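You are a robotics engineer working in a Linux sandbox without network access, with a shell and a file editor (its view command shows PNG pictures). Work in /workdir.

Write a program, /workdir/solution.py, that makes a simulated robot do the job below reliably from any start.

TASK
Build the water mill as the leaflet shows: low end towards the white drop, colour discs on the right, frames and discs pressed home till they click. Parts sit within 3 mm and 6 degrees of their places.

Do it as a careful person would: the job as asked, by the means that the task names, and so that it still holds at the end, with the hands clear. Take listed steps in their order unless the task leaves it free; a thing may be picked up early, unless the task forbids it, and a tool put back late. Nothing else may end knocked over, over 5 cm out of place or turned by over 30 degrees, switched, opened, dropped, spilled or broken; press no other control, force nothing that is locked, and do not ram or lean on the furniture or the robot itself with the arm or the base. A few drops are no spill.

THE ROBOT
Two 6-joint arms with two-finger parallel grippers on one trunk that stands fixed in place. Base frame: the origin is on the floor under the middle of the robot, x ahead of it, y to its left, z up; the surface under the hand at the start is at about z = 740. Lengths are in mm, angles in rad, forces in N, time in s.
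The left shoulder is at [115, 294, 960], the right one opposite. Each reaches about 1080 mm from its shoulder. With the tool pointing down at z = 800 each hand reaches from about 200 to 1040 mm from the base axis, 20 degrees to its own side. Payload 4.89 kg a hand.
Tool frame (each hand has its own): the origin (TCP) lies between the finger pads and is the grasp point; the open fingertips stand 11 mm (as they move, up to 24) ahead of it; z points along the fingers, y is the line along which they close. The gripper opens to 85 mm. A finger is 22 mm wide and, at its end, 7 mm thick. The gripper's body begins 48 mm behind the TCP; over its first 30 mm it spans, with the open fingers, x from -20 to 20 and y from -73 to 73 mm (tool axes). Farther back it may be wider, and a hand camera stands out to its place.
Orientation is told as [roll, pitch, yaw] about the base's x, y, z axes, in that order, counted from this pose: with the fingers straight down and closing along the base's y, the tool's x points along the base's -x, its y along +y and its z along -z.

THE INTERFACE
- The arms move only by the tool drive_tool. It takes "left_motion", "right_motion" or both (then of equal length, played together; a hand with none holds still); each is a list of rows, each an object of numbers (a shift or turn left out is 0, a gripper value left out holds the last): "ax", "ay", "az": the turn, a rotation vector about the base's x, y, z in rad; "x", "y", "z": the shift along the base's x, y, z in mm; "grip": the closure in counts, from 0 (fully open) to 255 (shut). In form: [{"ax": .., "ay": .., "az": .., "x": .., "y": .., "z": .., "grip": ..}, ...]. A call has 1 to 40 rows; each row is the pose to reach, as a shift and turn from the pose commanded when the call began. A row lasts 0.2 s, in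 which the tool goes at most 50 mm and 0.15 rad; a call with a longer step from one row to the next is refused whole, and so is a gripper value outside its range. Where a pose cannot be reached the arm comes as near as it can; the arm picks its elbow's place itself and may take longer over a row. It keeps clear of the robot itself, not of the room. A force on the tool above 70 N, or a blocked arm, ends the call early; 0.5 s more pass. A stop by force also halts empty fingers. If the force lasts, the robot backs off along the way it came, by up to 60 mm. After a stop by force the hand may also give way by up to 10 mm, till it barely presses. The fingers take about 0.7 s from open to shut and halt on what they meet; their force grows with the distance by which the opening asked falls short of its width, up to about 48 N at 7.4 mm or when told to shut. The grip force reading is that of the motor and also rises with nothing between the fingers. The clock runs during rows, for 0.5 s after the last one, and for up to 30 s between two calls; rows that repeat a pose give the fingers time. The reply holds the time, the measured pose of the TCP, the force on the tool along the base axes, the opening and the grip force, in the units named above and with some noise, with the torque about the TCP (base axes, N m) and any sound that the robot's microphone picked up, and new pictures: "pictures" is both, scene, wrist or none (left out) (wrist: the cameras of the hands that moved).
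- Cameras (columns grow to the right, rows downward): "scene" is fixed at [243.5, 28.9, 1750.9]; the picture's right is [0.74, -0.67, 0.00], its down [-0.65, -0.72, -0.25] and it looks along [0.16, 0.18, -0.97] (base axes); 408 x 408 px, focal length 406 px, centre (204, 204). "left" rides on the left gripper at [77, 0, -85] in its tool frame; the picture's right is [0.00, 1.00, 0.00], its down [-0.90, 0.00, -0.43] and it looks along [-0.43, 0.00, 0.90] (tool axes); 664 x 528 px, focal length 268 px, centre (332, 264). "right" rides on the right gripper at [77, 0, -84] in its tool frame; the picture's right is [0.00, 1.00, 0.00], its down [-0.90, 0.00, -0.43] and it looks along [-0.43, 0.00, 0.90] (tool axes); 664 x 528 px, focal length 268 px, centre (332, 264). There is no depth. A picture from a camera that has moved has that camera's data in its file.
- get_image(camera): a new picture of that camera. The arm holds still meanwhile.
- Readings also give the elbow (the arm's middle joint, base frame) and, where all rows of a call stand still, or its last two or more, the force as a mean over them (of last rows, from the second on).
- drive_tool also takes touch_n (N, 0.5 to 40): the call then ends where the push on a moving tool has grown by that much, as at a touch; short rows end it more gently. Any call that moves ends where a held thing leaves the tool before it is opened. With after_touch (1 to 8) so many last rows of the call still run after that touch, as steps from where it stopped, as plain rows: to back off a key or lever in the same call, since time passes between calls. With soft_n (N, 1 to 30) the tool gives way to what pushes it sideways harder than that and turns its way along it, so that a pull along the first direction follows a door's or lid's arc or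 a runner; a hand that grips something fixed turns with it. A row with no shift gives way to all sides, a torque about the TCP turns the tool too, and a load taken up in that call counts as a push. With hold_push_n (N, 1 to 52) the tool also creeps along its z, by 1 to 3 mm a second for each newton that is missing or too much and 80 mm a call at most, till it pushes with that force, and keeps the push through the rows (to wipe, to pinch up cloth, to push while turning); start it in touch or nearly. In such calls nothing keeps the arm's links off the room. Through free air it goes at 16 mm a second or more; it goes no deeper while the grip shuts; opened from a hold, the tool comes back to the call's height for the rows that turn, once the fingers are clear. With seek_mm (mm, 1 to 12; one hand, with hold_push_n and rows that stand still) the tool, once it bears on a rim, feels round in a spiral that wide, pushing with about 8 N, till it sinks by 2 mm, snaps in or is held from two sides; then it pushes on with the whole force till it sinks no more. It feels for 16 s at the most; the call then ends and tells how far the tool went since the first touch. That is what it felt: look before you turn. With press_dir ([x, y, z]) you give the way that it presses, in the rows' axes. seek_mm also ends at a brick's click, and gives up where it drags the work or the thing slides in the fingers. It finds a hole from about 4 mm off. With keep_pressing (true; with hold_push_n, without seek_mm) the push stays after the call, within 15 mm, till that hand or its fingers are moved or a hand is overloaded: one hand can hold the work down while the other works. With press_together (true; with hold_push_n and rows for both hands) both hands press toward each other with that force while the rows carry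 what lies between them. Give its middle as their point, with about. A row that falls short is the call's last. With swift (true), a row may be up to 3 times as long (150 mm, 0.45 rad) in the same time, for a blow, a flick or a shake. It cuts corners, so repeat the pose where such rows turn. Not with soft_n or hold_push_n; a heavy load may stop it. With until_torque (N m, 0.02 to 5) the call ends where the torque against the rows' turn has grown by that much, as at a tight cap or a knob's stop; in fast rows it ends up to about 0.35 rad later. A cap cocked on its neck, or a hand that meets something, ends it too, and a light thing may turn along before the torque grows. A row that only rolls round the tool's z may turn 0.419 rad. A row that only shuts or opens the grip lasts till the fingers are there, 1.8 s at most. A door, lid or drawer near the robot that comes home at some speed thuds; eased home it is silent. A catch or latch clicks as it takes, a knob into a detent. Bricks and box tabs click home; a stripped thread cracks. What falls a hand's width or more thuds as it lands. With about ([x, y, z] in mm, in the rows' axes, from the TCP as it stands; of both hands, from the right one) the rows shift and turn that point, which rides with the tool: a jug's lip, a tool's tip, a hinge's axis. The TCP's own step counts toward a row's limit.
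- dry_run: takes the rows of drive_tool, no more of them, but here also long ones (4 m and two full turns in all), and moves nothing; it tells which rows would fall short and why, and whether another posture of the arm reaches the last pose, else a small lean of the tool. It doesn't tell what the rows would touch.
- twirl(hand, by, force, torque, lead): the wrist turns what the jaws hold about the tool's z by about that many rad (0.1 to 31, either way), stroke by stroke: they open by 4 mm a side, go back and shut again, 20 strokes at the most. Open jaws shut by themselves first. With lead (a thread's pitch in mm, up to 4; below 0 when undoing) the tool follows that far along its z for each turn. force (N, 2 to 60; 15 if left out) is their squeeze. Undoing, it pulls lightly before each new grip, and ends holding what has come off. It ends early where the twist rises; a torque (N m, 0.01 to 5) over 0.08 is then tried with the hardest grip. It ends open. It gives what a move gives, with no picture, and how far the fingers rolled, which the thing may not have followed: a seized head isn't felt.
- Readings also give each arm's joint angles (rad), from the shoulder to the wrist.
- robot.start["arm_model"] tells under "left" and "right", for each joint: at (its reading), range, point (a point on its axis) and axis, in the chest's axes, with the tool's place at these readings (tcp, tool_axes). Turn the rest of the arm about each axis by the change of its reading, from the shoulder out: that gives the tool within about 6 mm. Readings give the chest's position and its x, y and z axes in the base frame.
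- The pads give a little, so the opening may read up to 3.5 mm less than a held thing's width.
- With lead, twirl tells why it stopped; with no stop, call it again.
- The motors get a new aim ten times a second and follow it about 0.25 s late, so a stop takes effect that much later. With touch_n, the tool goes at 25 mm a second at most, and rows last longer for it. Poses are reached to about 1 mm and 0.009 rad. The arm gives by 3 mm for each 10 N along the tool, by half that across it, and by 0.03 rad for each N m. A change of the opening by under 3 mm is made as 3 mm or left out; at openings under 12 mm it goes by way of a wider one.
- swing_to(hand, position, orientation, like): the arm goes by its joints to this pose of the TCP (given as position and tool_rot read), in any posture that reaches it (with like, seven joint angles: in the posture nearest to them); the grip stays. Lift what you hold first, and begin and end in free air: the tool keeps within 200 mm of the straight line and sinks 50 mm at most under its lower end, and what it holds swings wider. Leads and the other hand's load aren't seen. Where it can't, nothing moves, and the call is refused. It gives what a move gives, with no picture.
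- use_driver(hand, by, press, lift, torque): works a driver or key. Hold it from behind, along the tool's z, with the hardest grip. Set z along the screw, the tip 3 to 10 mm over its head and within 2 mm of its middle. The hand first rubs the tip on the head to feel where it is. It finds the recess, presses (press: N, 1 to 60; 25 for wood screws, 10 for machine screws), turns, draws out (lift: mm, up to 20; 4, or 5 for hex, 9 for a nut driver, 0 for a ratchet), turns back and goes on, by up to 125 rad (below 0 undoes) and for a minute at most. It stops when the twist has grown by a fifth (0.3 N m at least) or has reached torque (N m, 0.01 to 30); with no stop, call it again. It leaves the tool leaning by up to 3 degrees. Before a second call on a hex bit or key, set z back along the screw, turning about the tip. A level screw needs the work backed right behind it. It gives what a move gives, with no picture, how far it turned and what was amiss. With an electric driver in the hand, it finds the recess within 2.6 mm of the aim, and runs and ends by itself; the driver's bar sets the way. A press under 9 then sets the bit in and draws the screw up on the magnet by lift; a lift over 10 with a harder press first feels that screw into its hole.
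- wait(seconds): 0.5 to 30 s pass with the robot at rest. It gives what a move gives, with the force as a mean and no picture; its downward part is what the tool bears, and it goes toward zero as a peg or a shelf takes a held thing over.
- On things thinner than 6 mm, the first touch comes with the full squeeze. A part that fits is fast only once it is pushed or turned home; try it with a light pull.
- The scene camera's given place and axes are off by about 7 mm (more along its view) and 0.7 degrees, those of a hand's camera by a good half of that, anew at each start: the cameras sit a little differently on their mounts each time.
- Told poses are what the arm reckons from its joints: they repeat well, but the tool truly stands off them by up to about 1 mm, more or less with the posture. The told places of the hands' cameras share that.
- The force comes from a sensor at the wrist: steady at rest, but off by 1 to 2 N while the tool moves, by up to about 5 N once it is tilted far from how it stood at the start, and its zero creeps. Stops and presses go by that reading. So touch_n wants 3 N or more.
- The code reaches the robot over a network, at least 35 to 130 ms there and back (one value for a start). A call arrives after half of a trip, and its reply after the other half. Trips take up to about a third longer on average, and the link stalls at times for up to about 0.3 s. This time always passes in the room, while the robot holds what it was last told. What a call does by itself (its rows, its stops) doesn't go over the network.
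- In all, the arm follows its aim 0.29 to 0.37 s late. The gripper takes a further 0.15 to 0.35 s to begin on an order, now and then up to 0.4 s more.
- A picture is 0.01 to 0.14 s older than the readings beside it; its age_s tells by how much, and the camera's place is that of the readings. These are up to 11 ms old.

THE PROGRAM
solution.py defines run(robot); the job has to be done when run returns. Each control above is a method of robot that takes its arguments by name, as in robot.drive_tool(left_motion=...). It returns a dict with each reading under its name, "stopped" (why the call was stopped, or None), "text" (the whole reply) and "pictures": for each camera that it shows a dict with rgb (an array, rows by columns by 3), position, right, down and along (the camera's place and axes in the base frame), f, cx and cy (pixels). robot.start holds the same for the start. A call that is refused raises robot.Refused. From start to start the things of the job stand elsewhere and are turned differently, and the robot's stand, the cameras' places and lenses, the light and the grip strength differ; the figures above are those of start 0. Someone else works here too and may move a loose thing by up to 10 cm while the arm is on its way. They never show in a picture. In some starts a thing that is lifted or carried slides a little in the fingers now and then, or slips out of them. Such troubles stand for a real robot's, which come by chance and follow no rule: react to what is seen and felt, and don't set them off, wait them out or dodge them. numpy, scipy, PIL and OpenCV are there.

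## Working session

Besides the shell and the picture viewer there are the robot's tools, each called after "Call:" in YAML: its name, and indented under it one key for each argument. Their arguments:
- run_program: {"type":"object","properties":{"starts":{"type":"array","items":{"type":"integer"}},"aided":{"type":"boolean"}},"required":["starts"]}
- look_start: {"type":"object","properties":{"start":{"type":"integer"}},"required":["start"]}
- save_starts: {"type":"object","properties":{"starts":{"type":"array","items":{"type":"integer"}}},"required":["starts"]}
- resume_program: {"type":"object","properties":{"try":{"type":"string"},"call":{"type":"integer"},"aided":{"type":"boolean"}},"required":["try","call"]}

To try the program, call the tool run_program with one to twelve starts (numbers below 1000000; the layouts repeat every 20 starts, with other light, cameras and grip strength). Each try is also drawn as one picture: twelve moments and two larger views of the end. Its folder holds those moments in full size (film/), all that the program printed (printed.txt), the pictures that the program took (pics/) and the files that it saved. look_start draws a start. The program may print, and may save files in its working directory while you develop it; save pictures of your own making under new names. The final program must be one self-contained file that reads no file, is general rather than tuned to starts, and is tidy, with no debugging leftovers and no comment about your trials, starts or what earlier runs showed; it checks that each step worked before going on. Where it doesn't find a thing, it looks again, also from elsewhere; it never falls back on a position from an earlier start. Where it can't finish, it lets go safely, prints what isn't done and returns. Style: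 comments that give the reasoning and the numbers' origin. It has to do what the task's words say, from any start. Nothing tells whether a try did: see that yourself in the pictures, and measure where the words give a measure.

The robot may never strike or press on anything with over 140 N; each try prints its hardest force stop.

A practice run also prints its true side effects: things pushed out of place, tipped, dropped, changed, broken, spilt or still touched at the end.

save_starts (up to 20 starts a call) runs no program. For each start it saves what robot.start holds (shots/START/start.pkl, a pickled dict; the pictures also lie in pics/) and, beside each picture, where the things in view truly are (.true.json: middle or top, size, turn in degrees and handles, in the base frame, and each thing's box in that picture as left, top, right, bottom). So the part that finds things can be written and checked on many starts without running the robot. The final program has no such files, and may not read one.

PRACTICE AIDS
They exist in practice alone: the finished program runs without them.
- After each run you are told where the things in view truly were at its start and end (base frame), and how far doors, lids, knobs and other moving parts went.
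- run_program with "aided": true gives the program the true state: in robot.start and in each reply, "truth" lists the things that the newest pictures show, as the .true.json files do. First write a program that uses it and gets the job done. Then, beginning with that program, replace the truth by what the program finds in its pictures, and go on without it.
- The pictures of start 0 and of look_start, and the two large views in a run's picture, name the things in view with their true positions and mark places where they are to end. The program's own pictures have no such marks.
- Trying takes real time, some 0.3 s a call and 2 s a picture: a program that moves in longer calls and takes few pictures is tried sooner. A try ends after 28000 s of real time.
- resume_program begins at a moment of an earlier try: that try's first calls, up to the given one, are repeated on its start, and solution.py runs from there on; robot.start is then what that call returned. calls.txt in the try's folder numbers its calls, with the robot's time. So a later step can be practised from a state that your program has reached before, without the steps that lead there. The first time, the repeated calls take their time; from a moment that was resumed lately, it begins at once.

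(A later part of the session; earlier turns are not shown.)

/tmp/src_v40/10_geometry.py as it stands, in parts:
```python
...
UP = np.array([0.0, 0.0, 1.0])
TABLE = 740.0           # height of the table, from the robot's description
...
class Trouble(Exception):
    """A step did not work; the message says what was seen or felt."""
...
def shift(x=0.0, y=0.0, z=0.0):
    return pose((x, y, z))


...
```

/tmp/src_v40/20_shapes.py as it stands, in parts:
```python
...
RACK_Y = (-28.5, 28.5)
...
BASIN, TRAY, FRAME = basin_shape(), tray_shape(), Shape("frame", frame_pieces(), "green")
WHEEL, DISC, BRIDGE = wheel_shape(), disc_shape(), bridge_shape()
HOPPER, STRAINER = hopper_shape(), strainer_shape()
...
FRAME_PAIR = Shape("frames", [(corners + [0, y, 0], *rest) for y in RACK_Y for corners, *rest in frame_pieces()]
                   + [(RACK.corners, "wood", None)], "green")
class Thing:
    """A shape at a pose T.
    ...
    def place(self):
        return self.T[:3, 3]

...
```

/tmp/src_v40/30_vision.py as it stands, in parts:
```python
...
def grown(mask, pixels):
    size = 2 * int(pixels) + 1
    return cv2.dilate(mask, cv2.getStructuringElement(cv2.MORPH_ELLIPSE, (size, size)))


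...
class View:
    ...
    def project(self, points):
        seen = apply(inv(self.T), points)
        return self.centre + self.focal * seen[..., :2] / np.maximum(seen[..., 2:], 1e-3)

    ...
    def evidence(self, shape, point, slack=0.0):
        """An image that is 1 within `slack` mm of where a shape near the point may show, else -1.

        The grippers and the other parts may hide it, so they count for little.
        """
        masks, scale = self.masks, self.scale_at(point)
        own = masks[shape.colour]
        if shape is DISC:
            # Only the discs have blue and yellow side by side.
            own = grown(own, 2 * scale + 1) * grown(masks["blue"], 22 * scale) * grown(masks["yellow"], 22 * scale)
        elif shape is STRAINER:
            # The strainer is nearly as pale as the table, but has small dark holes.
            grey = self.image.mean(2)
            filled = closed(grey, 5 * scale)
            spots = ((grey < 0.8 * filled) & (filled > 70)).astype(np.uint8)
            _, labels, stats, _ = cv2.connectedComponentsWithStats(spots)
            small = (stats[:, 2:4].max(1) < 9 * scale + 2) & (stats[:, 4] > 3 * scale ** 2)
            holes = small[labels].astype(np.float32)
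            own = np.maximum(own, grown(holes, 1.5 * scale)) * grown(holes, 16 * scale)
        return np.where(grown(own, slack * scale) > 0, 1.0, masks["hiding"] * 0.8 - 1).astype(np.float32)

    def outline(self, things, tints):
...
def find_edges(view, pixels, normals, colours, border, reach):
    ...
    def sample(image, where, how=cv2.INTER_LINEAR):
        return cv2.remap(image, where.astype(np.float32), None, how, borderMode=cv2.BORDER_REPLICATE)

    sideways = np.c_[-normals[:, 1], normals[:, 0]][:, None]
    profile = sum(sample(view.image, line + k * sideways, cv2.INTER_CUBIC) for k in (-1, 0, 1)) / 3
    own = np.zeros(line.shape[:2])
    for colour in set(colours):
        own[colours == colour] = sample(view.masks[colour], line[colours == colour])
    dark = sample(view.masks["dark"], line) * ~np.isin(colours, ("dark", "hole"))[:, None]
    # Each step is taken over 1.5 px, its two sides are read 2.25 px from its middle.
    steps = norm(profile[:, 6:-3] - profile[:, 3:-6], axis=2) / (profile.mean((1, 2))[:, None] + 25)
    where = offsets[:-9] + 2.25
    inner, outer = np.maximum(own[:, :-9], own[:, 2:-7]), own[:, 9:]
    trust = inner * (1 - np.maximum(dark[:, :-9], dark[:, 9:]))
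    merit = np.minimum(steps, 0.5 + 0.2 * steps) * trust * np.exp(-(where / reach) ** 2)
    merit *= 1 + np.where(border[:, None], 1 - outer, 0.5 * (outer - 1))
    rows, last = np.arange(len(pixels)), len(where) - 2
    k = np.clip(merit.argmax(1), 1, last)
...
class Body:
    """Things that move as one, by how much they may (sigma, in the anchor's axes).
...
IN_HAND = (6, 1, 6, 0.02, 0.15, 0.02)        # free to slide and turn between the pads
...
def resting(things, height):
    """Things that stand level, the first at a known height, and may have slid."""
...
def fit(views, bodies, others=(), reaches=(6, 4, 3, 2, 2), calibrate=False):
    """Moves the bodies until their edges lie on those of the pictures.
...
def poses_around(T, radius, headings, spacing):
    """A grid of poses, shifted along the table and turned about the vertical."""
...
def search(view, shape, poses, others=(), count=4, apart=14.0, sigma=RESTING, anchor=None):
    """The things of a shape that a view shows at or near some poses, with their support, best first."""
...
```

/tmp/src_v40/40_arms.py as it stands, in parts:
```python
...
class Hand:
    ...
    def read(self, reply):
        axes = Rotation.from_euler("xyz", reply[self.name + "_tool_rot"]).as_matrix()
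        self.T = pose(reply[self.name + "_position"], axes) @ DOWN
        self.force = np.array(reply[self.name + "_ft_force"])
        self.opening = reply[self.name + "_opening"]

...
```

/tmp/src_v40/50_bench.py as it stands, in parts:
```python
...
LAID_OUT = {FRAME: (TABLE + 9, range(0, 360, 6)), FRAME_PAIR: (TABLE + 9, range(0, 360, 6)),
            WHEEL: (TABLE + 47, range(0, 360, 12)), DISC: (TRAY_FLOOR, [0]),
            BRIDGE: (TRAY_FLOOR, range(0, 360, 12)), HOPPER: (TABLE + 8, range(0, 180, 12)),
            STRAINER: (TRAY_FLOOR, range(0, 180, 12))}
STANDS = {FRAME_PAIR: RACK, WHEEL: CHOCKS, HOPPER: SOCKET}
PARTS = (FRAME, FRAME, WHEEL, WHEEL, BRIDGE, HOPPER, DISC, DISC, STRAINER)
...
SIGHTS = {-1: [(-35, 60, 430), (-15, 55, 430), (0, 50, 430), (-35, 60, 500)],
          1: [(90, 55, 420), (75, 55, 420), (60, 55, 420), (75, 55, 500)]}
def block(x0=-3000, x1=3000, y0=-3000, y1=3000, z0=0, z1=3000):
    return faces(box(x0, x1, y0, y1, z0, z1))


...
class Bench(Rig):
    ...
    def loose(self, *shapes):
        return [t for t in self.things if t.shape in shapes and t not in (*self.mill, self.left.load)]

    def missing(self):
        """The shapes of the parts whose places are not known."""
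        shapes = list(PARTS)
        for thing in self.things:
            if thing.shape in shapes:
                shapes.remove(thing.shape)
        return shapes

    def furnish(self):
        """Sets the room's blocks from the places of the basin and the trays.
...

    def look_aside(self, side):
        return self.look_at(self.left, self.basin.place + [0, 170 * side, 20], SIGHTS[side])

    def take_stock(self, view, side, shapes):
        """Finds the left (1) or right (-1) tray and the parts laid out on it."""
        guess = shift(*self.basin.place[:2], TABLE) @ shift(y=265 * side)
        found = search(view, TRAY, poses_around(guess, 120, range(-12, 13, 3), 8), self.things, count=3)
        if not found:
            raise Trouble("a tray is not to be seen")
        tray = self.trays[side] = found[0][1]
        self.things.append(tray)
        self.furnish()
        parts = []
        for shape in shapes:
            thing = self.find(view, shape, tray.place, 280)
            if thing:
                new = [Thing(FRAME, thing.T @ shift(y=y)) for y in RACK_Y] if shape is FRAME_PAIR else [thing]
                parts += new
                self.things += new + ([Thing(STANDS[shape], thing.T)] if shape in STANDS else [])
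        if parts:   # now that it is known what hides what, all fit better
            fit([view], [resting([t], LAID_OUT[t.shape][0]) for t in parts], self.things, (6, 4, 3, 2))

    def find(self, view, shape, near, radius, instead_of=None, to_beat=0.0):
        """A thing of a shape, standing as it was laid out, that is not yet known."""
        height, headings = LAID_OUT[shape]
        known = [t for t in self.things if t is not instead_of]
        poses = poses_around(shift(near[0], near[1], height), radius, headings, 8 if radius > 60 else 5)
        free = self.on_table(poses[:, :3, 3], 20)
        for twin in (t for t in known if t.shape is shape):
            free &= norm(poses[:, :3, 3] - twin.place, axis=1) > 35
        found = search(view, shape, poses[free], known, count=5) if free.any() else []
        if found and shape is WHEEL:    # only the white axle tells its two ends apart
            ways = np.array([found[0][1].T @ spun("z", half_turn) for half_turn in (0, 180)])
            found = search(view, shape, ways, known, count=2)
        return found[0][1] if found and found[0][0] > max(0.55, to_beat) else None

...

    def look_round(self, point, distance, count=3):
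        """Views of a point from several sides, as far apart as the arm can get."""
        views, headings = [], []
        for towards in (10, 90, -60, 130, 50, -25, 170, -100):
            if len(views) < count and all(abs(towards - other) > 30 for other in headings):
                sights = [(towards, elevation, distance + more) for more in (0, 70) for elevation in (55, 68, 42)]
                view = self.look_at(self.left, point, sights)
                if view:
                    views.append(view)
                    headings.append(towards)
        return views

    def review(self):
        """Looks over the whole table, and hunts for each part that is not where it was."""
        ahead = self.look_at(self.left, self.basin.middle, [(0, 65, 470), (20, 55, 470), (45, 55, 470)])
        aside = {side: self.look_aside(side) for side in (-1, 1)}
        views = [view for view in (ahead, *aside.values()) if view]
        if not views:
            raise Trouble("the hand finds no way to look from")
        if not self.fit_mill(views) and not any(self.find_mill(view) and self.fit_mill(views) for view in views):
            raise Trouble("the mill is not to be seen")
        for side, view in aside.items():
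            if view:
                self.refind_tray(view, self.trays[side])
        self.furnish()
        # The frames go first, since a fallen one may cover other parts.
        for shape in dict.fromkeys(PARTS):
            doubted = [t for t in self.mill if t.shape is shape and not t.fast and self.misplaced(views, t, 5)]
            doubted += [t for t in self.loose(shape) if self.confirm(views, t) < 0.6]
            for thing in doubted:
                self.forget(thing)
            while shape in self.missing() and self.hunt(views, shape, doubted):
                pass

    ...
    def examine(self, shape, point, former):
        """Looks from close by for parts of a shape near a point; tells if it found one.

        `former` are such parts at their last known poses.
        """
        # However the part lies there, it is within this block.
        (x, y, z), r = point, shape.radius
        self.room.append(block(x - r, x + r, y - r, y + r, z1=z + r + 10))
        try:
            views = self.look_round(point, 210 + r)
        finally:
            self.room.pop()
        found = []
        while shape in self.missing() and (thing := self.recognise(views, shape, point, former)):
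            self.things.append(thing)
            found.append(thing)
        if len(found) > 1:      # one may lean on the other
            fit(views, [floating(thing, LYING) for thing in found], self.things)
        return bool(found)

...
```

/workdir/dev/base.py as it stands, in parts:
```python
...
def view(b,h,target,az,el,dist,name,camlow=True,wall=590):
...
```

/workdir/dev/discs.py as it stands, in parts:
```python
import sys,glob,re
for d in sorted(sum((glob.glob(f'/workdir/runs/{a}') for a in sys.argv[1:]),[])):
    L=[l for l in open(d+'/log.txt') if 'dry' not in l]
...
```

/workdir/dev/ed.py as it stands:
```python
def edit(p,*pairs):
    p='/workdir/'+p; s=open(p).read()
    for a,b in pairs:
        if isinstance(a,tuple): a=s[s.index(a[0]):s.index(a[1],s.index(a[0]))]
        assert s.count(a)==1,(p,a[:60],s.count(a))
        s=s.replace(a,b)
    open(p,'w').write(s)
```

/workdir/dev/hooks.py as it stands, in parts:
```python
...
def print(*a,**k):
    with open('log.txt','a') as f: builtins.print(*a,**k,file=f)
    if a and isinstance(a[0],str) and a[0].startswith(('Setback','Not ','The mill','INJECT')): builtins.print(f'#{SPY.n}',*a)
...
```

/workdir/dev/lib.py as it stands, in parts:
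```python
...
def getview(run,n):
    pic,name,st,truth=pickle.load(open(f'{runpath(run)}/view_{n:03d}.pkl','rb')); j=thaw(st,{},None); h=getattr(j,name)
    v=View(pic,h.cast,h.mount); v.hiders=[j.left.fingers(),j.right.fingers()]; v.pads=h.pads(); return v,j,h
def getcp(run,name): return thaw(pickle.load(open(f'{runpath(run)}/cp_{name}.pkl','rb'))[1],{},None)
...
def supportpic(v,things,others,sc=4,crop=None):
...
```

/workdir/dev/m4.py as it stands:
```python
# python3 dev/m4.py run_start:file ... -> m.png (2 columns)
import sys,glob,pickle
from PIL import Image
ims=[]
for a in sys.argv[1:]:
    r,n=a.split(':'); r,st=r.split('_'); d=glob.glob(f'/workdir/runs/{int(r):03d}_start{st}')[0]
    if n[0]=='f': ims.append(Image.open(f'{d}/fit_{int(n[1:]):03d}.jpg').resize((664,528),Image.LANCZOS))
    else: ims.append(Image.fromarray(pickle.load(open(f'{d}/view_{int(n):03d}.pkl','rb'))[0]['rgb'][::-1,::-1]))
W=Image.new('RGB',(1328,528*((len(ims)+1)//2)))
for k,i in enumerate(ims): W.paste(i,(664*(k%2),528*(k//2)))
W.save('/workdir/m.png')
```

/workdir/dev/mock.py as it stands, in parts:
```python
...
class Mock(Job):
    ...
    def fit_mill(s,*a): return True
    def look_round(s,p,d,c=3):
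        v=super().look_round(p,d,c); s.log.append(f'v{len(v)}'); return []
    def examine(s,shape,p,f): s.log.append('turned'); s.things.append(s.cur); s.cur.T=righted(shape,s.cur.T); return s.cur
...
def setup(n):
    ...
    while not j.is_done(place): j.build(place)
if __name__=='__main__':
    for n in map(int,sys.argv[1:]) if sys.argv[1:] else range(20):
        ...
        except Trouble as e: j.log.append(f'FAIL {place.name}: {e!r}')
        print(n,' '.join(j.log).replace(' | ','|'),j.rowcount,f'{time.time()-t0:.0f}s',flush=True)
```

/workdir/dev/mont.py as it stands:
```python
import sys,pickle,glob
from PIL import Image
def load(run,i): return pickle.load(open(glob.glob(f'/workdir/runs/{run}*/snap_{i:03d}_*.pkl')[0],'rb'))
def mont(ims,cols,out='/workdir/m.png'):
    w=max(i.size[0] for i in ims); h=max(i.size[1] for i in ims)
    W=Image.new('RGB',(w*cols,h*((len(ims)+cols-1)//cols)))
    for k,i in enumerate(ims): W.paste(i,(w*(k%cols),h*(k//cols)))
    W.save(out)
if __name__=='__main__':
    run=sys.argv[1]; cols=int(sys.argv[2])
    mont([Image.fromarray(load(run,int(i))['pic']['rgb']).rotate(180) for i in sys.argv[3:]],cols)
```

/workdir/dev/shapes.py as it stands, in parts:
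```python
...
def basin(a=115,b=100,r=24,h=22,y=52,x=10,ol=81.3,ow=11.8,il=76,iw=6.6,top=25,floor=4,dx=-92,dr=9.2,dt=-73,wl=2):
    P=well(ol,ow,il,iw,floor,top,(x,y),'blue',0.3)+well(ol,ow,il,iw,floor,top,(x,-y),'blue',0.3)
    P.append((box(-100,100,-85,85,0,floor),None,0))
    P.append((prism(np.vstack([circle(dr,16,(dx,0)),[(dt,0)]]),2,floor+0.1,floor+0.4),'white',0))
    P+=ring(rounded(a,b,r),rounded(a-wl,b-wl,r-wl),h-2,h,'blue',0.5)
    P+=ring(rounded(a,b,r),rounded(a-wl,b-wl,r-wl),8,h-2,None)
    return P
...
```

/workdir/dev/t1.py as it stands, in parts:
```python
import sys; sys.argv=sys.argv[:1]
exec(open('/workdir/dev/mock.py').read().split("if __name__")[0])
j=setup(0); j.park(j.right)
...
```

View /workdir/m.png

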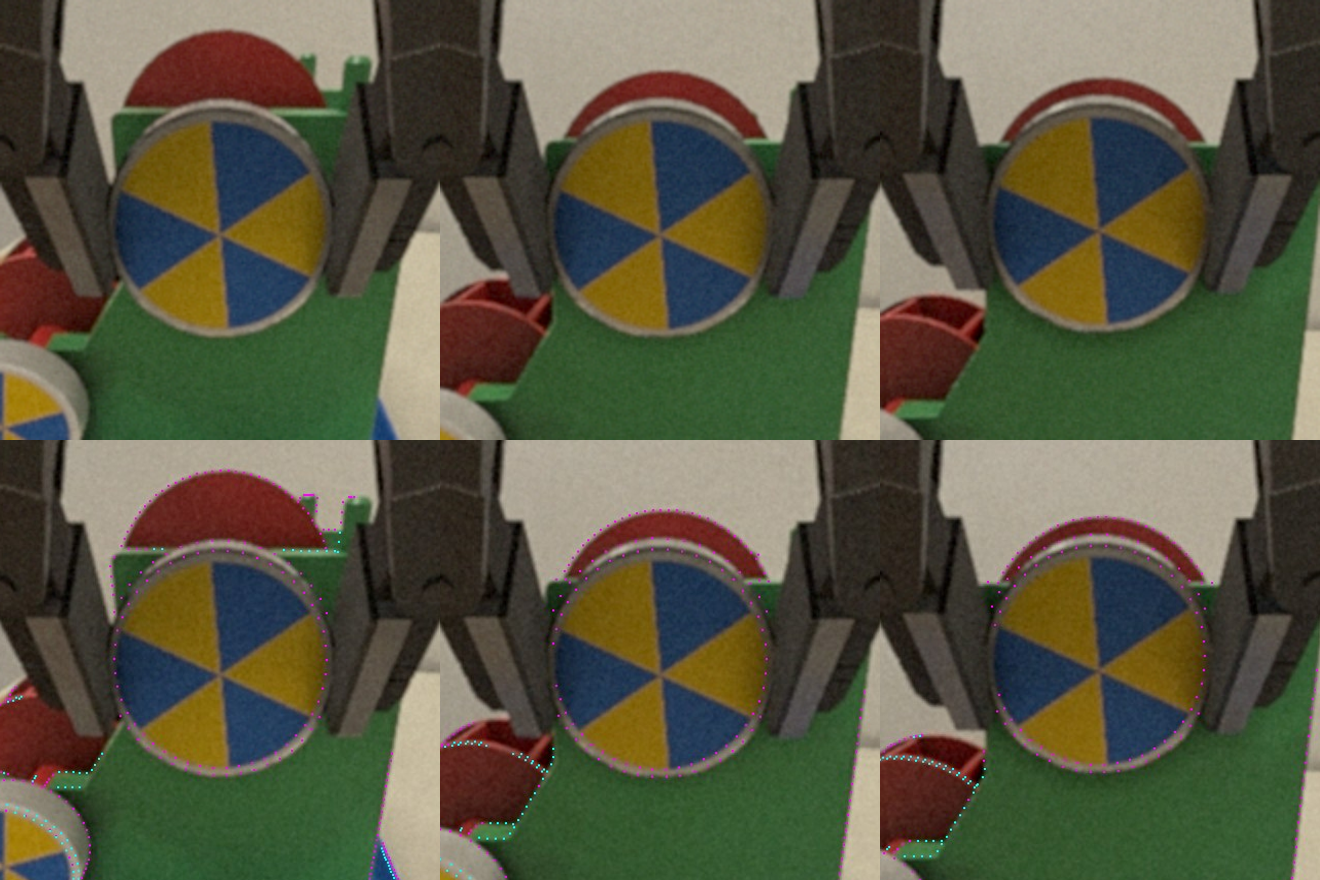

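```bash
cd /workdir && cat > /tmp/dbg.py <<'E'
exec(open('/workdir/dev/lib.py').read())
cases=[('41_53',176),('41_55',173),('41_51',167)]
W=Image.new('RGB',(1320,880))
for k,(r,n) in enumerate(cases):
    v,j,h=getview(r,n); t=h.load
    c=v.size-1-v.project(t.middle); crop=tuple(np.r_[c-75,c+75].round().astype(int))
    W.paste(supportpic(v,[t],j.things,5,crop).resize((440,440),Image.LANCZOS),(440*k,0))
    b=Body([t],h.T,IN_HAND); fit([v],[b,resting(j.mill,TABLE)],j.things,(8,6,4,3,2,2)); print(b.x[:3].round(2),np.degrees(b.x[3:]).round(2),b.support)
    W.paste(supportpic(v,[t],j.things,5,crop).resize((440,440),Image.LANCZOS),(440*k,440))
W.save('m.png')
E
python3 /tmp/dbg.py
```

```text
[-2.99  0.03  0.25] [0.06 9.11 0.08] 0.7586206896551724
[-0.48  0.19 -0.96] [-0.02  5.38  0.04] 0.6349206349206349
[0.07 0.12 1.68] [-0.05 -1.86  0.01] 0.8125
```

View /workdir/m.png

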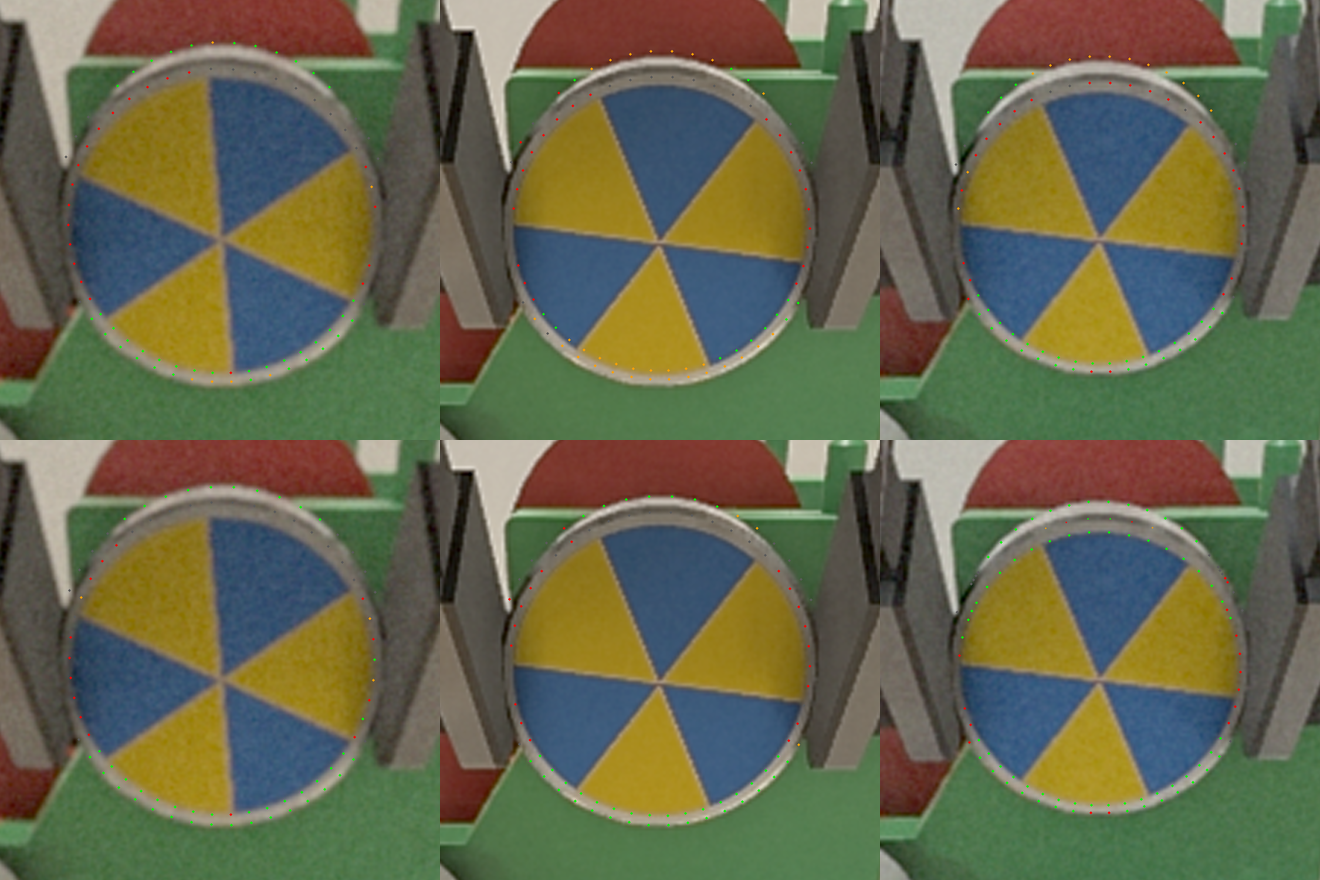

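```bash
cd /workdir && cat > dev/evaldisc.py <<'E'
# refits every recorded view of a held disc, starting from the pose at the grasp
exec(open('/workdir/dev/lib.py').read())
import re
for d in sorted(sum((glob.glob(f'/workdir/runs/{a}') for a in sys.argv[1:]),[])):
    run=d.split('/')[-1].replace('_start','_'); out=[]; first=None
    for f in sorted(glob.glob(d+'/view_*.pkl')):
        n=int(f[-7:-4])
        if n<100 or n>260: continue
        v,j,h=getview(run,n); t=h.load
        if not t or t.shape is not DISC:
            if out: print(run,' '.join(out),flush=True)
            out=[]; first=None; continue
        if first is None: first=h.hold
        t.T=h.T@first
        b=Body([t],h.T,IN_HAND); fit([v],[b,resting(j.mill,TABLE)],j.things,(8,6,4,3,2,2))
        out.append(f'[{b.x[0]:4.1f} {b.x[2]:4.1f} {np.degrees(b.x[4]):5.1f} s{b.support:.2f}]')
E
python3 - <<'E'
exec(open('dev/ed.py').read())
edit('src/30_vision.py',
("""    dark = sample(view.masks["dark"], line) * ~np.isin(colours, ("dark", "hole"))[:, None]
""","""    # An edge to something dark is one of the gripper; but a disc's rim, round its face, is as dark in shade.
    dark = sample(view.masks["dark"], line) * ~np.isin(colours, ("dark", "hole", "pie"))[:, None]
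"""))
E
time python3 dev/evaldisc.py '041*'
```

```text
041_46 [-0.7  1.1  -2.2 s0.96] [-0.2  1.1  -1.8 s0.99] [-0.3  0.6  -1.8 s0.96] [ 0.0  0.7  -1.8 s0.96]
041_46 [-1.7 -0.6  -1.6 s0.96] [-2.0 -1.1  -1.7 s0.95] [-1.6 -1.2  -1.7 s0.97] [-1.8 -1.0  -1.7 s0.99]
041_48 [-1.4  1.9   1.7 s0.97] [-1.0  2.1   1.5 s0.99] [-1.4  2.4   1.7 s0.89] [-1.0  2.2   1.4 s0.84]
041_48 [ 0.3  1.5  -1.7 s1.00] [ 0.1  1.9  -1.6 s0.98] [ 0.1  1.5  -1.6 s1.00] [ 0.3  1.4  -1.7 s0.98]
041_49 [-0.3  1.4  -2.3 s0.91] [-0.5  1.5  -2.0 s0.96] [-0.3  1.1  -2.0 s0.97] [-0.2  1.6  -1.9 s0.95]
041_49 [-0.5  1.3   2.6 s0.91] [ 0.3  1.3   1.6 s0.99] [ 0.6  1.3   0.4 s0.97] [ 0.5  1.3   1.3 s0.97] [ 0.7  1.5   0.7 s0.99]
041_50 [ 0.2  2.4  -2.3 s0.97] [ 0.3  2.6  -2.2 s0.95] [ 0.2  2.5  -2.4 s1.00] [ 0.6  2.4  -2.3 s0.97]
041_50 [ 0.1  1.9  -2.4 s0.93] [ 0.2  2.3  -2.3 s0.97] [ 0.1  2.3  -2.3 s0.97] [ 0.1  2.0  -2.4 s0.96]
041_51 [-0.7  2.4  -2.3 s0.95] [-0.3  2.1  -2.0 s0.94] [-0.1  2.2  -2.0 s0.94] [ 0.0  2.0  -1.9 s0.93]
041_51 [-0.2  1.9  -1.7 s0.96] [-0.1  1.8  -1.8 s0.98] [ 0.2  1.9  -1.9 s0.99] [ 0.1  1.7  -1.9 s0.99]
041_52 [-0.1  2.1  -1.5 s1.00] [-0.2  1.7  -1.6 s0.99] [-0.4  2.3  -1.6 s0.99] [-0.4  2.3  -1.5 s0.97]
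041_52 [-0.1  2.0  -1.8 s1.00] [-0.4  2.1  -1.8 s0.99] [-0.2  2.3  -1.8 s0.99] [-0.1  1.9  -1.7 s0.98]
041_53 [ 0.9  2.0  -2.3 s0.83] [ 1.1  1.9  -2.5 s0.84] [ 0.8  1.9  -2.4 s0.90] [ 1.2  1.9  -2.5 s0.90]
041_53 [ 0.3  1.5  -2.4 s0.95] [ 1.0  1.4  -2.6 s0.95] [ 0.3  1.9  -2.4 s0.95] [ 0.8  1.5  -2.4 s0.95]
041_54 [-0.9  1.9  -1.8 s0.92] [-0.9  1.9  -2.0 s0.99] [-0.6  1.8  -2.2 s1.00] [-0.4  1.9  -2.2 s1.00]
041_54 [-1.1  2.3  -1.9 s1.00] [-0.7  2.2  -2.1 s1.00] [-0.7  1.9  -2.1 s1.00] [-0.6  2.1  -2.2 s0.99]
041_55 [ 0.4  1.6  -0.5 s1.00] [ 0.8  1.4  -0.7 s0.97] [ 0.5  1.5  -0.7 s0.99] [ 0.6  1.7  -0.8 s0.99]
041_55 [ 0.4  1.1  -0.1 s0.99] [-0.2 -0.0   0.9 s0.99] [-0.2  0.3   1.0 s0.99] [ 0.1  0.4   0.6 s0.99]
041_56 [-0.9  1.8  -1.5 s0.95] [-1.0  2.0  -1.3 s0.94] [-0.8  1.8  -1.5 s0.88] [-0.5  1.8  -1.5 s0.89]
041_56 [-1.1  2.2  -1.3 s0.92] [-1.0  2.0  -1.4 s0.96] [-1.2  2.2  -1.4 s0.96] [-1.2  2.1  -1.6 s0.97]
041_58 [-1.2  1.3  -1.3 s0.96] [-1.1  1.6  -1.5 s0.99] [-1.6  1.7  -1.4 s0.96] [-1.2  1.7  -1.5 s0.95]
041_58 [-1.0  1.6  -1.2 s1.00] [-1.2  1.5  -1.2 s1.00] [-1.2  1.7  -1.2 s1.00] [-1.4  1.8  -1.2 s0.99]
041_59 [ 0.6  1.5  -1.7 s0.84] [ 0.1  1.9  -1.9 s0.88] [ 0.7  1.8  -1.7 s0.92] [ 0.4  2.1  -1.8 s0.92]
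041_59 [ 0.4  1.9  -2.1 s1.00] [ 0.5  1.6  -1.9 s0.99] [ 0.7  1.8  -1.8 s0.99] [ 0.5  1.8  -2.0 s0.99]
real	1m3.417s
user	1m2.922s
sys	0m0.568s
```

```bash
cd /workdir && for s in 48 58 59; do echo "--- $s"; grep -v dry runs/041_start$s/log.txt | cut -c1-200 | awk '/checkpoint/{exit} /search|look|mount|fit basin/{print}'; done; echo; grep -v dry runs/041_start49/log.txt | cut -c1-200 | grep -B8 -A25 "disc is not where"
```

```text
--- 48
#6 look left
   search basin [(0.97, [446.0, 150.0, 744.0], 2), (0.97, [445.0, 150.0, 744.0], 2), (0.86, [445.0, 150.0, 744.0], -178)]
#9 look left
#12 look left
#15 look left
   fit basin sup 0.96 n 2418 dx [ 4.68 -6.94 -0.45] [-0.03  0.15  0.5 ] -> [450.5 143.6 739.5] [-0.03  0.15  2.96]
   mount [-5.   2.   6.8] [ 0.02 -0.17 -0.77]
   search tray [(0.88, [516.0, 405.0, 741.0], 1), (0.88, [516.0, 405.0, 741.0], 1), (0.87, [516.0, 404.0, 741.0], 1)]
   search frames [(0.34, [540.0, 419.0, 749.0], -74), (0.25, [541.0, 442.0, 749.0], -75), (0.2, [535.0, 380.0, 749.0], -79)]
   search bridge [(0.91, [564.0, 347.0, 745.0], 91), (0.91, [564.0, 346.0, 745.0], 91), (0.91, [564.0, 346.0, 745.0], 91)]
   search disc [(0.79, [422.0, 462.0, 745.0], 4), (0.79, [424.0, 362.0, 745.0], 0), (0.78, [423.0, 362.0, 745.0], 1)]
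   search disc [(0.79, [424.0, 362.0, 745.0], 0), (0.78, [423.0, 362.0, 745.0], 1), (0.76, [424.0, 363.0, 745.0], 1)]
   search tray [(0.99, [472.0, -119.0, 741.0], 3), (0.99, [472.0, -119.0, 741.0], 3), (0.99, [472.0, -119.0, 741.0], 3)]
   search hopper [(0.98, [366.0, -59.0, 748.0], 3), (0.97, [366.0, -59.0, 748.0], 3), (0.97, [366.0, -59.0, 748.0], -177)]
   search wheel [(0.83, [467.0, -118.0, 787.0], 4), (0.75, [467.0, -118.0, 787.0], -177), (0.39, [467.0, -117.0, 787.0], 70)]
   search wheel [(0.84, [467.0, -119.0, 786.0], 4), (0.75, [467.0, -119.0, 786.0], -177)]
   search wheel [(0.84, [567.0, -113.0, 787.0], 4), (0.71, [567.0, -113.0, 787.0], -176), (0.4, [508.0, -132.0, 787.0], 137)]
   search wheel [(0.84, [568.0, -113.0, 786.0], 4), (0.71, [567.0, -113.0, 786.0], -176)]
   search strainer [(1.0, [376.0, -189.0, 745.0], 6), (1.0, [376.0, -189.0, 745.0], 6), (0.41, [355.0, -224.0, 745.0], 125)]
--- 58
#5 look left
   search basin [(0.98, [543.0, 167.0, 739.0], -5), (0.85, [543.0, 167.0, 739.0], 175), (0.85, [543.0, 167.0, 739.0], 175)]
#8 look left
#11 look left
#14 look left
   fit basin sup 0.97 n 2412 dx [-5.79 -1.39 -0.87] [ 0.01  0.1  -0.04] -> [537.  166.  739.1] [ 0.01  0.1  -4.89]
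   mount [-0.2 -1.9 -1.9] [ 0.55 -0.11 -0.  ]
   search tray [(0.77, [504.0, 430.0, 742.0], -2), (0.75, [504.0, 431.0, 742.0], -2), (0.68, [504.0, 431.0, 741.0], -2)]
   search frames [(0.99, [554.0, 497.0, 749.0], -2), (0.99, [554.0, 497.0, 749.0], -2), (0.98, [554.0, 497.0, 749.0], -2)]
   search bridge [(0.98, [549.0, 370.0, 745.0], 89), (0.98, [549.0, 370.0, 745.0], 89), (0.98, [549.0, 370.0, 745.0], 89)]
   search disc [(0.84, [410.0, 391.0, 745.0], 3), (0.84, [410.0, 392.0, 745.0], 3), (0.82, [410.0, 391.0, 745.0], 3)]
   search disc [(0.81, [411.0, 491.0, 745.0], 1), (0.81, [412.0, 491.0, 745.0], 0), (0.8, [412.0, 491.0, 745.0], 1)]
   search tray [(0.93, [474.0, -103.0, 741.0], 1), (0.91, [473.0, -103.0, 741.0], 1), (0.91, [473.0, -103.0, 741.0], 1)]
   search hopper [(0.88, [367.0, -43.0, 747.0], -179), (0.86, [368.0, -43.0, 748.0], 1), (0.86, [368.0, -43.0, 748.0], 2)]
   search wheel [(0.91, [466.0, -107.0, 786.0], 1), (0.82, [466.0, -107.0, 787.0], -179), (0.38, [467.0, -106.0, 787.0], -124)]
   search wheel [(0.91, [466.0, -107.0, 786.0], 1), (0.82, [466.0, -107.0, 786.0], -179)]
   search wheel [(0.86, [566.0, -105.0, 787.0], 1), (0.76, [566.0, -105.0, 787.0], -179), (0.41, [564.0, -103.0, 787.0], -168)]
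   search wheel [(0.87, [566.0, -105.0, 786.0], 1), (0.77, [566.0, -105.0, 786.0], -179)]
   search strainer [(0.55, [255.0, 32.0, 745.0], 93), (0.34, [704.0, -33.0, 745.0], -13), (0.27, [344.0, -202.0, 745.0], 107)]
--- 59
#5 look left
   search basin [(0.96, [400.0, 142.0, 735.0], -5), (0.96, [400.0, 142.0, 735.0], -5), (0.83, [400.0, 142.0, 735.0], 175)]
#8 look left
#11 look left
#14 look left
   fit basin sup 0.92 n 2467 dx [-6.09  4.95 -0.79] [0.13 0.16 0.52] -> [394.1 147.7 739.2] [ 0.13  0.16 -4.57]
   mount [ 2.3 -0.2 -5.8] [ 0.32  0.53 -0.27]
   search tray [(0.8, [380.0, 415.0, 741.0], 3), (0.8, [380.0, 415.0, 741.0], 3), (0.79, [379.0, 416.0, 741.0], 3)]
   search frames [(0.98, [426.0, 487.0, 749.0], 3), (0.98, [426.0, 487.0, 749.0], 3), (0.98, [426.0, 487.0, 749.0], 3)]
   search bridge [(0.91, [431.0, 358.0, 745.0], 93), (0.91, [431.0, 358.0, 745.0], 93), (0.91, [431.0, 358.0, 745.0], 93)]
   search disc [(0.77, [285.0, 467.0, 745.0], 2), (0.75, [290.0, 370.0, 745.0], 0), (0.74, [290.0, 370.0, 745.0], -2)]
   search disc [(0.77, [291.0, 370.0, 745.0], 2), (0.75, [290.0, 370.0, 745.0], 0), (0.74, [289.0, 371.0, 745.0], -3)]
   search tray [(0.92, [410.0, -115.0, 741.0], -1), (0.92, [410.0, -115.0, 741.0], -1), (0.91, [410.0, -115.0, 741.0], -1)]
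   search hopper [(0.89, [310.0, -48.0, 748.0], -1), (0.88, [310.0, -48.0, 748.0], 179), (0.37, [314.0, -48.0, 748.0], 6)]
   search wheel [(0.87, [405.0, -115.0, 787.0], -1), (0.77, [405.0, -115.0, 787.0], 179), (0.4, [403.0, -116.0, 787.0], 97)]
   search wheel [(0.88, [405.0, -116.0, 786.0], -1), (0.78, [405.0, -115.0, 786.0], 179)]
   search wheel [(0.79, [505.0, -117.0, 787.0], -1), (0.69, [505.0, -117.0, 787.0], 179), (0.43, [503.0, -116.0, 787.0], -76)]
   search wheel [(0.8, [505.0, -118.0, 786.0], -1), (0.7, [505.0, -118.0, 786.0], 179)]
   search strainer [(0.31, [648.0, -36.0, 745.0], 12), (0.29, [652.0, -35.0, 745.0], 31), (0.27, [642.0, -5.0, 745.0], 13)]

#151 t253.4 r 20r  p[306.7, -345.1, 1119.5] F[0.2, 0.8, -0.7] M[-0.12, 0.05, 0.01] o0.0  
#152 t254.5 r 2r  p[289.7, -380.2, 1119.9] F[-0.5, 1.8, 0.2] M[-0.24, -0.05, 0.02] o0.0  
== checkpoint 152 after call 152
===== upper disc cpu 27
#154 t258.6 l 12r g63  p[416.4, 465.6, 813.1] F[-1.8, -3.4, 2.2] M[-0.02, -0.14, -0.22] o64.0  
#155 look left
   fit disc sup 0.00 n 91 dx [0. 0. 0.] [0. 0. 0.] -> [415.3 475.2 745. ] [0.   0.   5.04]
   search disc []
Setback: the disc is not where it was.
#157 t262.7 l 15r  p[423.8, 152.8, 1110.5] F[-0.8, -0.1, 0.2] M[0.03, -0.11, 0.0] o64.0  
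#158 t264.2 l 2r g0  p[423.8, 152.8, 1110.5] F[-0.3, -0.2, 0.2] M[0.03, -0.05, 0.0] o85.2  
#159 look left
#161 t266.3 l 6r  p[434.2, 49.8, 1072.9] F[-0.3, 0.9, -0.4] M[-0.12, -0.07, -0.01] o85.2  
#162 look left
#164 t270.6 l 17r  p[530.3, 184.9, 1053.2] F[-1.0, -1.4, 0.9] M[0.11, -0.12, -0.04] o85.2  
#165 look left
   fit basin sup 0.84 n 2834 dx [ 0.42 -0.68 -1.18] [-0.02 -0.07 -0.02] -> [530.7 152.2 738.8] [-0.02 -0.07 -1.18]
   search tray [(0.97, [495.0, -103.0, 741.0], 2), (0.97, [495.0, -103.0, 741.0], 2), (0.74, [495.0, -103.0, 741.0], 2)]
   search tray [(0.89, [512.0, 425.0, 742.0], 5), (0.88, [511.0, 425.0, 742.0], 5), (0.86, [512.0, 425.0, 742.0], 5)]
   fit wheel sup 0.83 n 493 dx [ 0.04  0.62 -0.03] [ 0.02 -0.    0.46] -> [490.6 153.7 814.3] [ 0.   -0.07 -0.72]
   fit basin sup 0.86 n 2317 dx [-0.   -0.12 -1.12] [ 0.   -0.08  0.15] -> [530.7 152.1 738.9] [ 0.   -0.08 -1.04]
   fit wheel sup 0.79 n 533 dx [-0.05 -0.   -0.13] [-0.11 -0.   -0.26] -> [560.5 151.6 889.8] [-0.11 -0.08 -1.3 ]
   fit basin sup 0.85 n 2300 dx [-0.01  0.1  -1.11] [-0.04 -0.03 -0.13] -> [530.7 152.2 738.9] [-0.04 -0.03 -1.17]
   fit bridge sup 0.88 n 850 dx [ 0.99 -0.45 -0.53] [-0.09 -0.19 -0.06] -> [565.  370.6 744.5] [-0.09 -0.19 94.74]
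   fit hopper sup 0.97 n 212 dx [ 0.01  0.58 -0.06] [ 0.02  0.03 -0.12] -> [386.9 -40.9 747.9] [0.02 0.03 1.65]
#167 t278.1 l 12r  p[412.5, 410.3, 898.1] F[-0.5, -0.3, -0.1] M[0.04, -0.12, 0.02] o85.2  
#168 look left
#170 t281.5 l 12r  p[412.2, 378.3, 894.3] F[-1.0, -1.3, 0.4] M[0.12, -0.11, -0.05] o85.2  
#171 look left
#173 t286.5 l 20r  p[373.2, 418.4, 950.9] F[-0.3, -0.8, -0.3] M[0.12, -0.07, 0.02] o85.2  
#174 t287.9 l 4r  p[367.7, 424.5, 959.1] F[-1.2, -0.6, 0.1] M[0.12, -0.2, 0.03] o85.2  
#175 look left
   search disc [(0.88, [413.0, 408.0, 745.0], 9), (0.88, [413.0, 408.0, 745.0], -4), (0.77, [412.0, 408.0, 745.0], 8)]
   RECOGNISED disc 3 views near [412. 410. 753.] [412.3 407.6 743.7] [  -0.     -2.69 -164.23]
```

```bash
cd /workdir && python3 dev/m4.py 41_48:15 41_58:8 41_59:8 41_49:155
```

```text
(no output)
```

View /workdir/m.png

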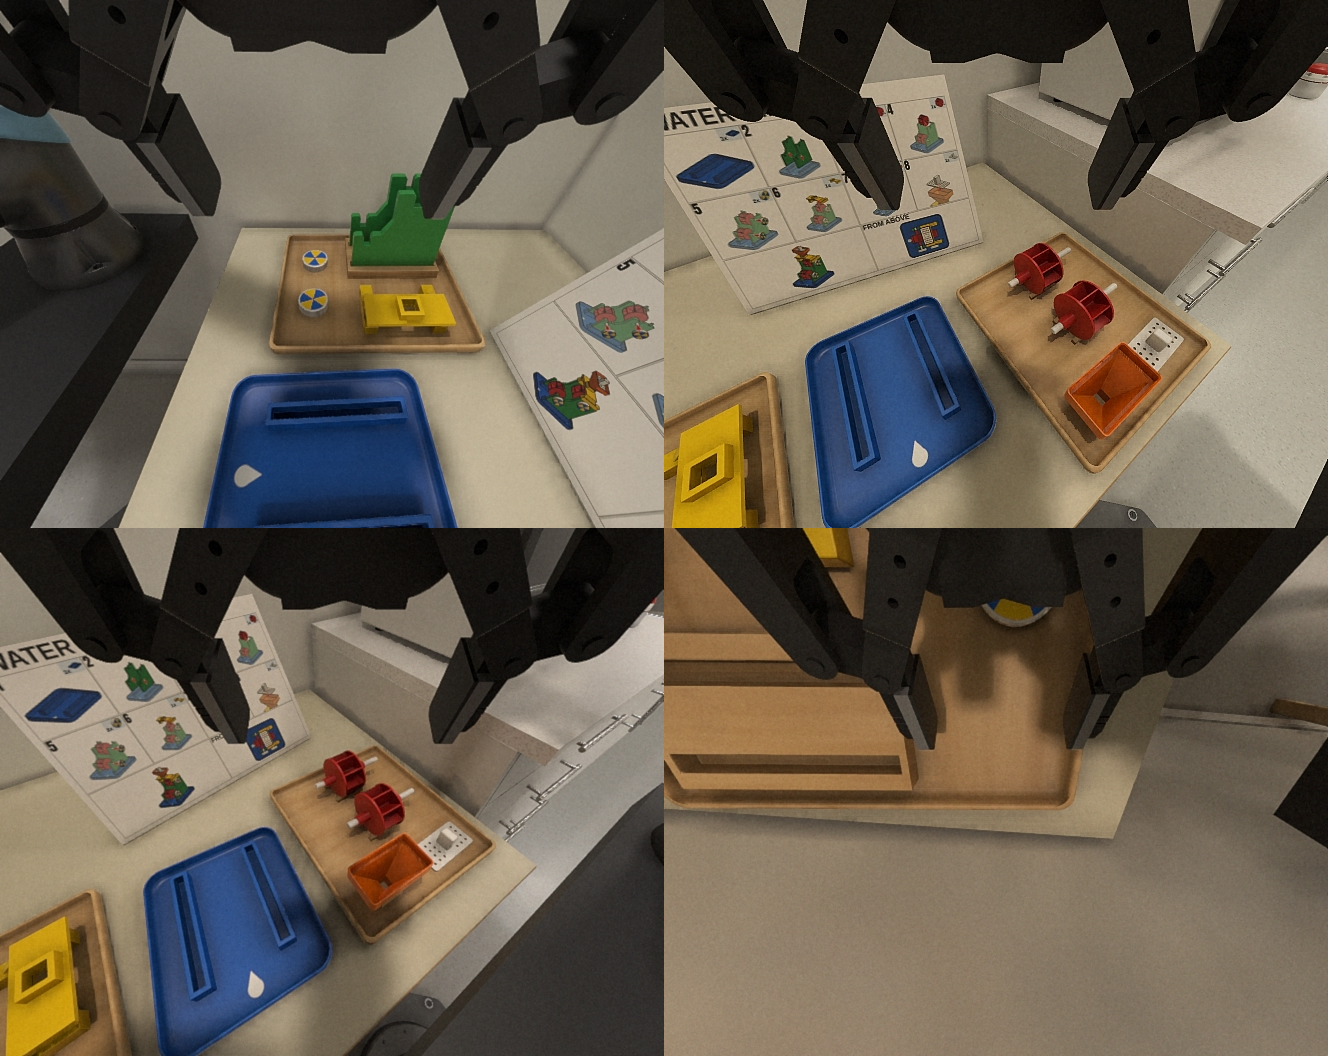

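```bash
cd /workdir && cat > dev/evalstock.py <<'E'
# reruns the survey's searches on all recorded survey views
import sys; args=sys.argv[1:]; sys.argv=sys.argv[:1]
exec(open('/workdir/dev/mock.py').read().split("if __name__")[0])
fit=_fit
import re,os
class S(Job):
    def look_at(s,*a): return None
    def look_aside(s,*a): return None
dirs=[d for d in sorted(glob.glob('/workdir/runs/0*_start*')) if os.path.exists(d+'/log.txt') and 'mount' in open(d+'/log.txt').read()[:4000] and glob.glob(d+'/cp_01*') and int(d.split('/')[-1][:3])>=21]
for d in dirs[int(args[0])::int(args[1])]:
    run=d.split('/')[-1].replace('_start','_'); n=int(run.split('_')[1])%20
    cp=sorted(glob.glob(d+'/cp_01*'))[0][-7:-4]; ns=[int(f[-7:-4]) for f in sorted(glob.glob(d+'/view_0[01]*.pkl')) if int(f[-7:-4])<=int(cp)]
    try: j=getcp(run,cp)
    except Exception as e: continue
    if len(ns)<4: continue
    j.__class__=S; j.things=[j.basin]; j.trays={}; j.lost=[]; t0=time.time(); j.furnish()
    true=setup(n).things
    for k,side,shapes in ((ns[-1],1,(FRAME_PAIR,BRIDGE,DISC,DISC)),(ns[-3],-1,(HOPPER,WHEEL,WHEEL,STRAINER))):
        v,_,_=getview(run,k); v.mount=j.left.mount; v.T=v.told@v.mount
        j.take_stock(v,side,shapes)
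    far=[t.shape.name for t in j.loose(*PARTS) if min(norm(t.place-u.place) for u in true if u.shape is t.shape)>8]
    print(run,'missing',[s.name for s in j.missing()],'far',far,f'{time.time()-t0:.0f}s',flush=True)
E
(python3 dev/evalstock.py 0 2 > /tmp/e1.txt 2>&1 & python3 dev/evalstock.py 1 2 > /tmp/e2.txt 2>&1; wait); cat /tmp/e1.txt /tmp/e2.txt | sort | awk '{n++} !/missing \[\] far \[\]/{print} END{print n}'; tail -2 /tmp/e1.txt
```

```text
027_23 missing ['strainer'] far [] 8s
034_42 missing ['strainer'] far [] 7s
041_48 missing ['frame', 'frame'] far [] 8s
041_58 missing ['strainer'] far [] 7s
041_59 missing ['strainer'] far [] 7s
34
041_55 missing [] far [] 8s
041_58 missing ['strainer'] far [] 7s
```

```bash
cd /workdir && python3 - <<'E'
exec(open('dev/ed.py').read())
edit('src/30_vision.py',
("""        The grippers and the other parts may hide it, so they count for little.
""","""        Other parts may hide it, so they count for little; the grippers hide whatever is there.
"""),
("""        return np.where(grown(own, slack * scale) > 0, 1.0, masks["hiding"] * 0.8 - 1).astype(np.float32)
""","""        hidden = 0.8 * masks["hiding"] + 0.5 * grown(-grown(-masks["dark"], 4), 4)
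        return np.where(grown(own, slack * scale) > 0, 1.0, hidden - 1).astype(np.float32)
"""))
edit('src/50_bench.py',
(("    def look_aside(self, side):","    def find(self, view, shape, near, radius"),
'''    def look_aside(self, side):
        return self.look_at(self.left, self.basin.place + [0, 170 * side, 20], SIGHTS[side])

    def take_stock(self, view, side, shapes):
        """Finds the left (1) or right (-1) tray and the parts laid out on it; if need be, from elsewhere."""
        guess = shift(*self.basin.place[:2], TABLE) @ shift(y=265 * side)
        found = search(view, TRAY, poses_around(guess, 120, range(-12, 13, 3), 8), self.things, count=3)
        if not found:
            raise Trouble("a tray is not to be seen")
        tray = self.trays[side] = found[0][1]
        self.things.append(tray)
        self.furnish()
        unseen = self.find_all(view, shapes, tray.place)
        if unseen:      # they stand somewhere there all the same
            x, y, _ = tray.place
            for view in self.look_round(tray.place + 60 * UP, 330, 2, block(x - 160, x + 160, y - 140, y + 140, z1=930)):
                unseen = self.find_all(view, unseen, tray.place)

    def find_all(self, view, shapes, middle):
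        """Seeks parts of some shapes on a tray, then round it; gives the shapes that are not seen."""
        parts, unseen = [], []
        for shape in shapes:
            thing = self.find(view, shape, middle, 150) or self.find(view, shape, middle, 280)
            if thing:
                new = [Thing(FRAME, thing.T @ shift(y=y)) for y in RACK_Y] if shape is FRAME_PAIR else [thing]
                parts += new
                self.things += new + ([Thing(STANDS[shape], thing.T)] if shape in STANDS else [])
            else:
                unseen.append(shape)
        if parts:   # now that it is known what hides what, all fit better
            fit([view], [resting([t], LAID_OUT[t.shape][0]) for t in parts], self.things, (6, 4, 3, 2))
        return unseen

'''),
(("    def look_round(self, point, distance, count=3):","    def review(self):"),
'''    def look_round(self, point, distance, count=3, unknown=None):
        """Views of a point from several sides, as far apart as the arm can get; it keeps off an `unknown` block."""
        views, headings, room = [], [], self.room
        self.room = room if unknown is None else room + [unknown]
        try:
            for towards in (10, 90, -60, 130, 50, -25, 170, -100):
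                if len(views) < count and all(abs(towards - other) > 30 for other in headings):
                    sights = [(towards, elevation, distance + more) for more in (0, 70) for elevation in (55, 68, 42)]
                    view = self.look_at(self.left, point, sights)
                    if view:
                        views.append(view)
                        headings.append(towards)
        finally:
            self.room = room
        return views

'''),
("""        self.room.append(block(x - r, x + r, y - r, y + r, z1=z + r + 10))
        try:
            views = self.look_round(point, 210 + r)
        finally:
            self.room.pop()
""","""        views = self.look_round(point, 210 + r, 3, block(x - r, x + r, y - r, y + r, z1=z + r + 10))
"""))
E
cat dev/ed.py; sed -n '/def look_round/,/def review/p' src/50_bench.py | tail -5; sed -i 's/def look_round(s,p,d,c=3):/def look_round(s,p,d,c=3,u=None):/; s/super().look_round(p,d,c)/super().look_round(p,d,c,u)/' dev/mock.py
(python3 dev/evalstock.py 0 2 > /tmp/e1.txt 2>&1 & python3 dev/evalstock.py 1 2 > /tmp/e2.txt 2>&1; wait); cat /tmp/e1.txt /tmp/e2.txt | sort | awk '{n++} !/missing \[\] far \[\]/{print} END{print n}'; tail -2 /tmp/e1.txt
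```

```text
def edit(p,*pairs):
    p='/workdir/'+p; s=open(p).read()
    for a,b in pairs:
        if isinstance(a,tuple): a=s[s.index(a[0]):s.index(a[1],s.index(a[0]))]
        assert s.count(a)==1,(p,a[:60],s.count(a))
        s=s.replace(a,b)
    open(p,'w').write(s)
        finally:
            self.room = room
        return views

    def review(self):
34
041_55 missing [] far [] 5s
041_58 missing [] far [] 4s
```

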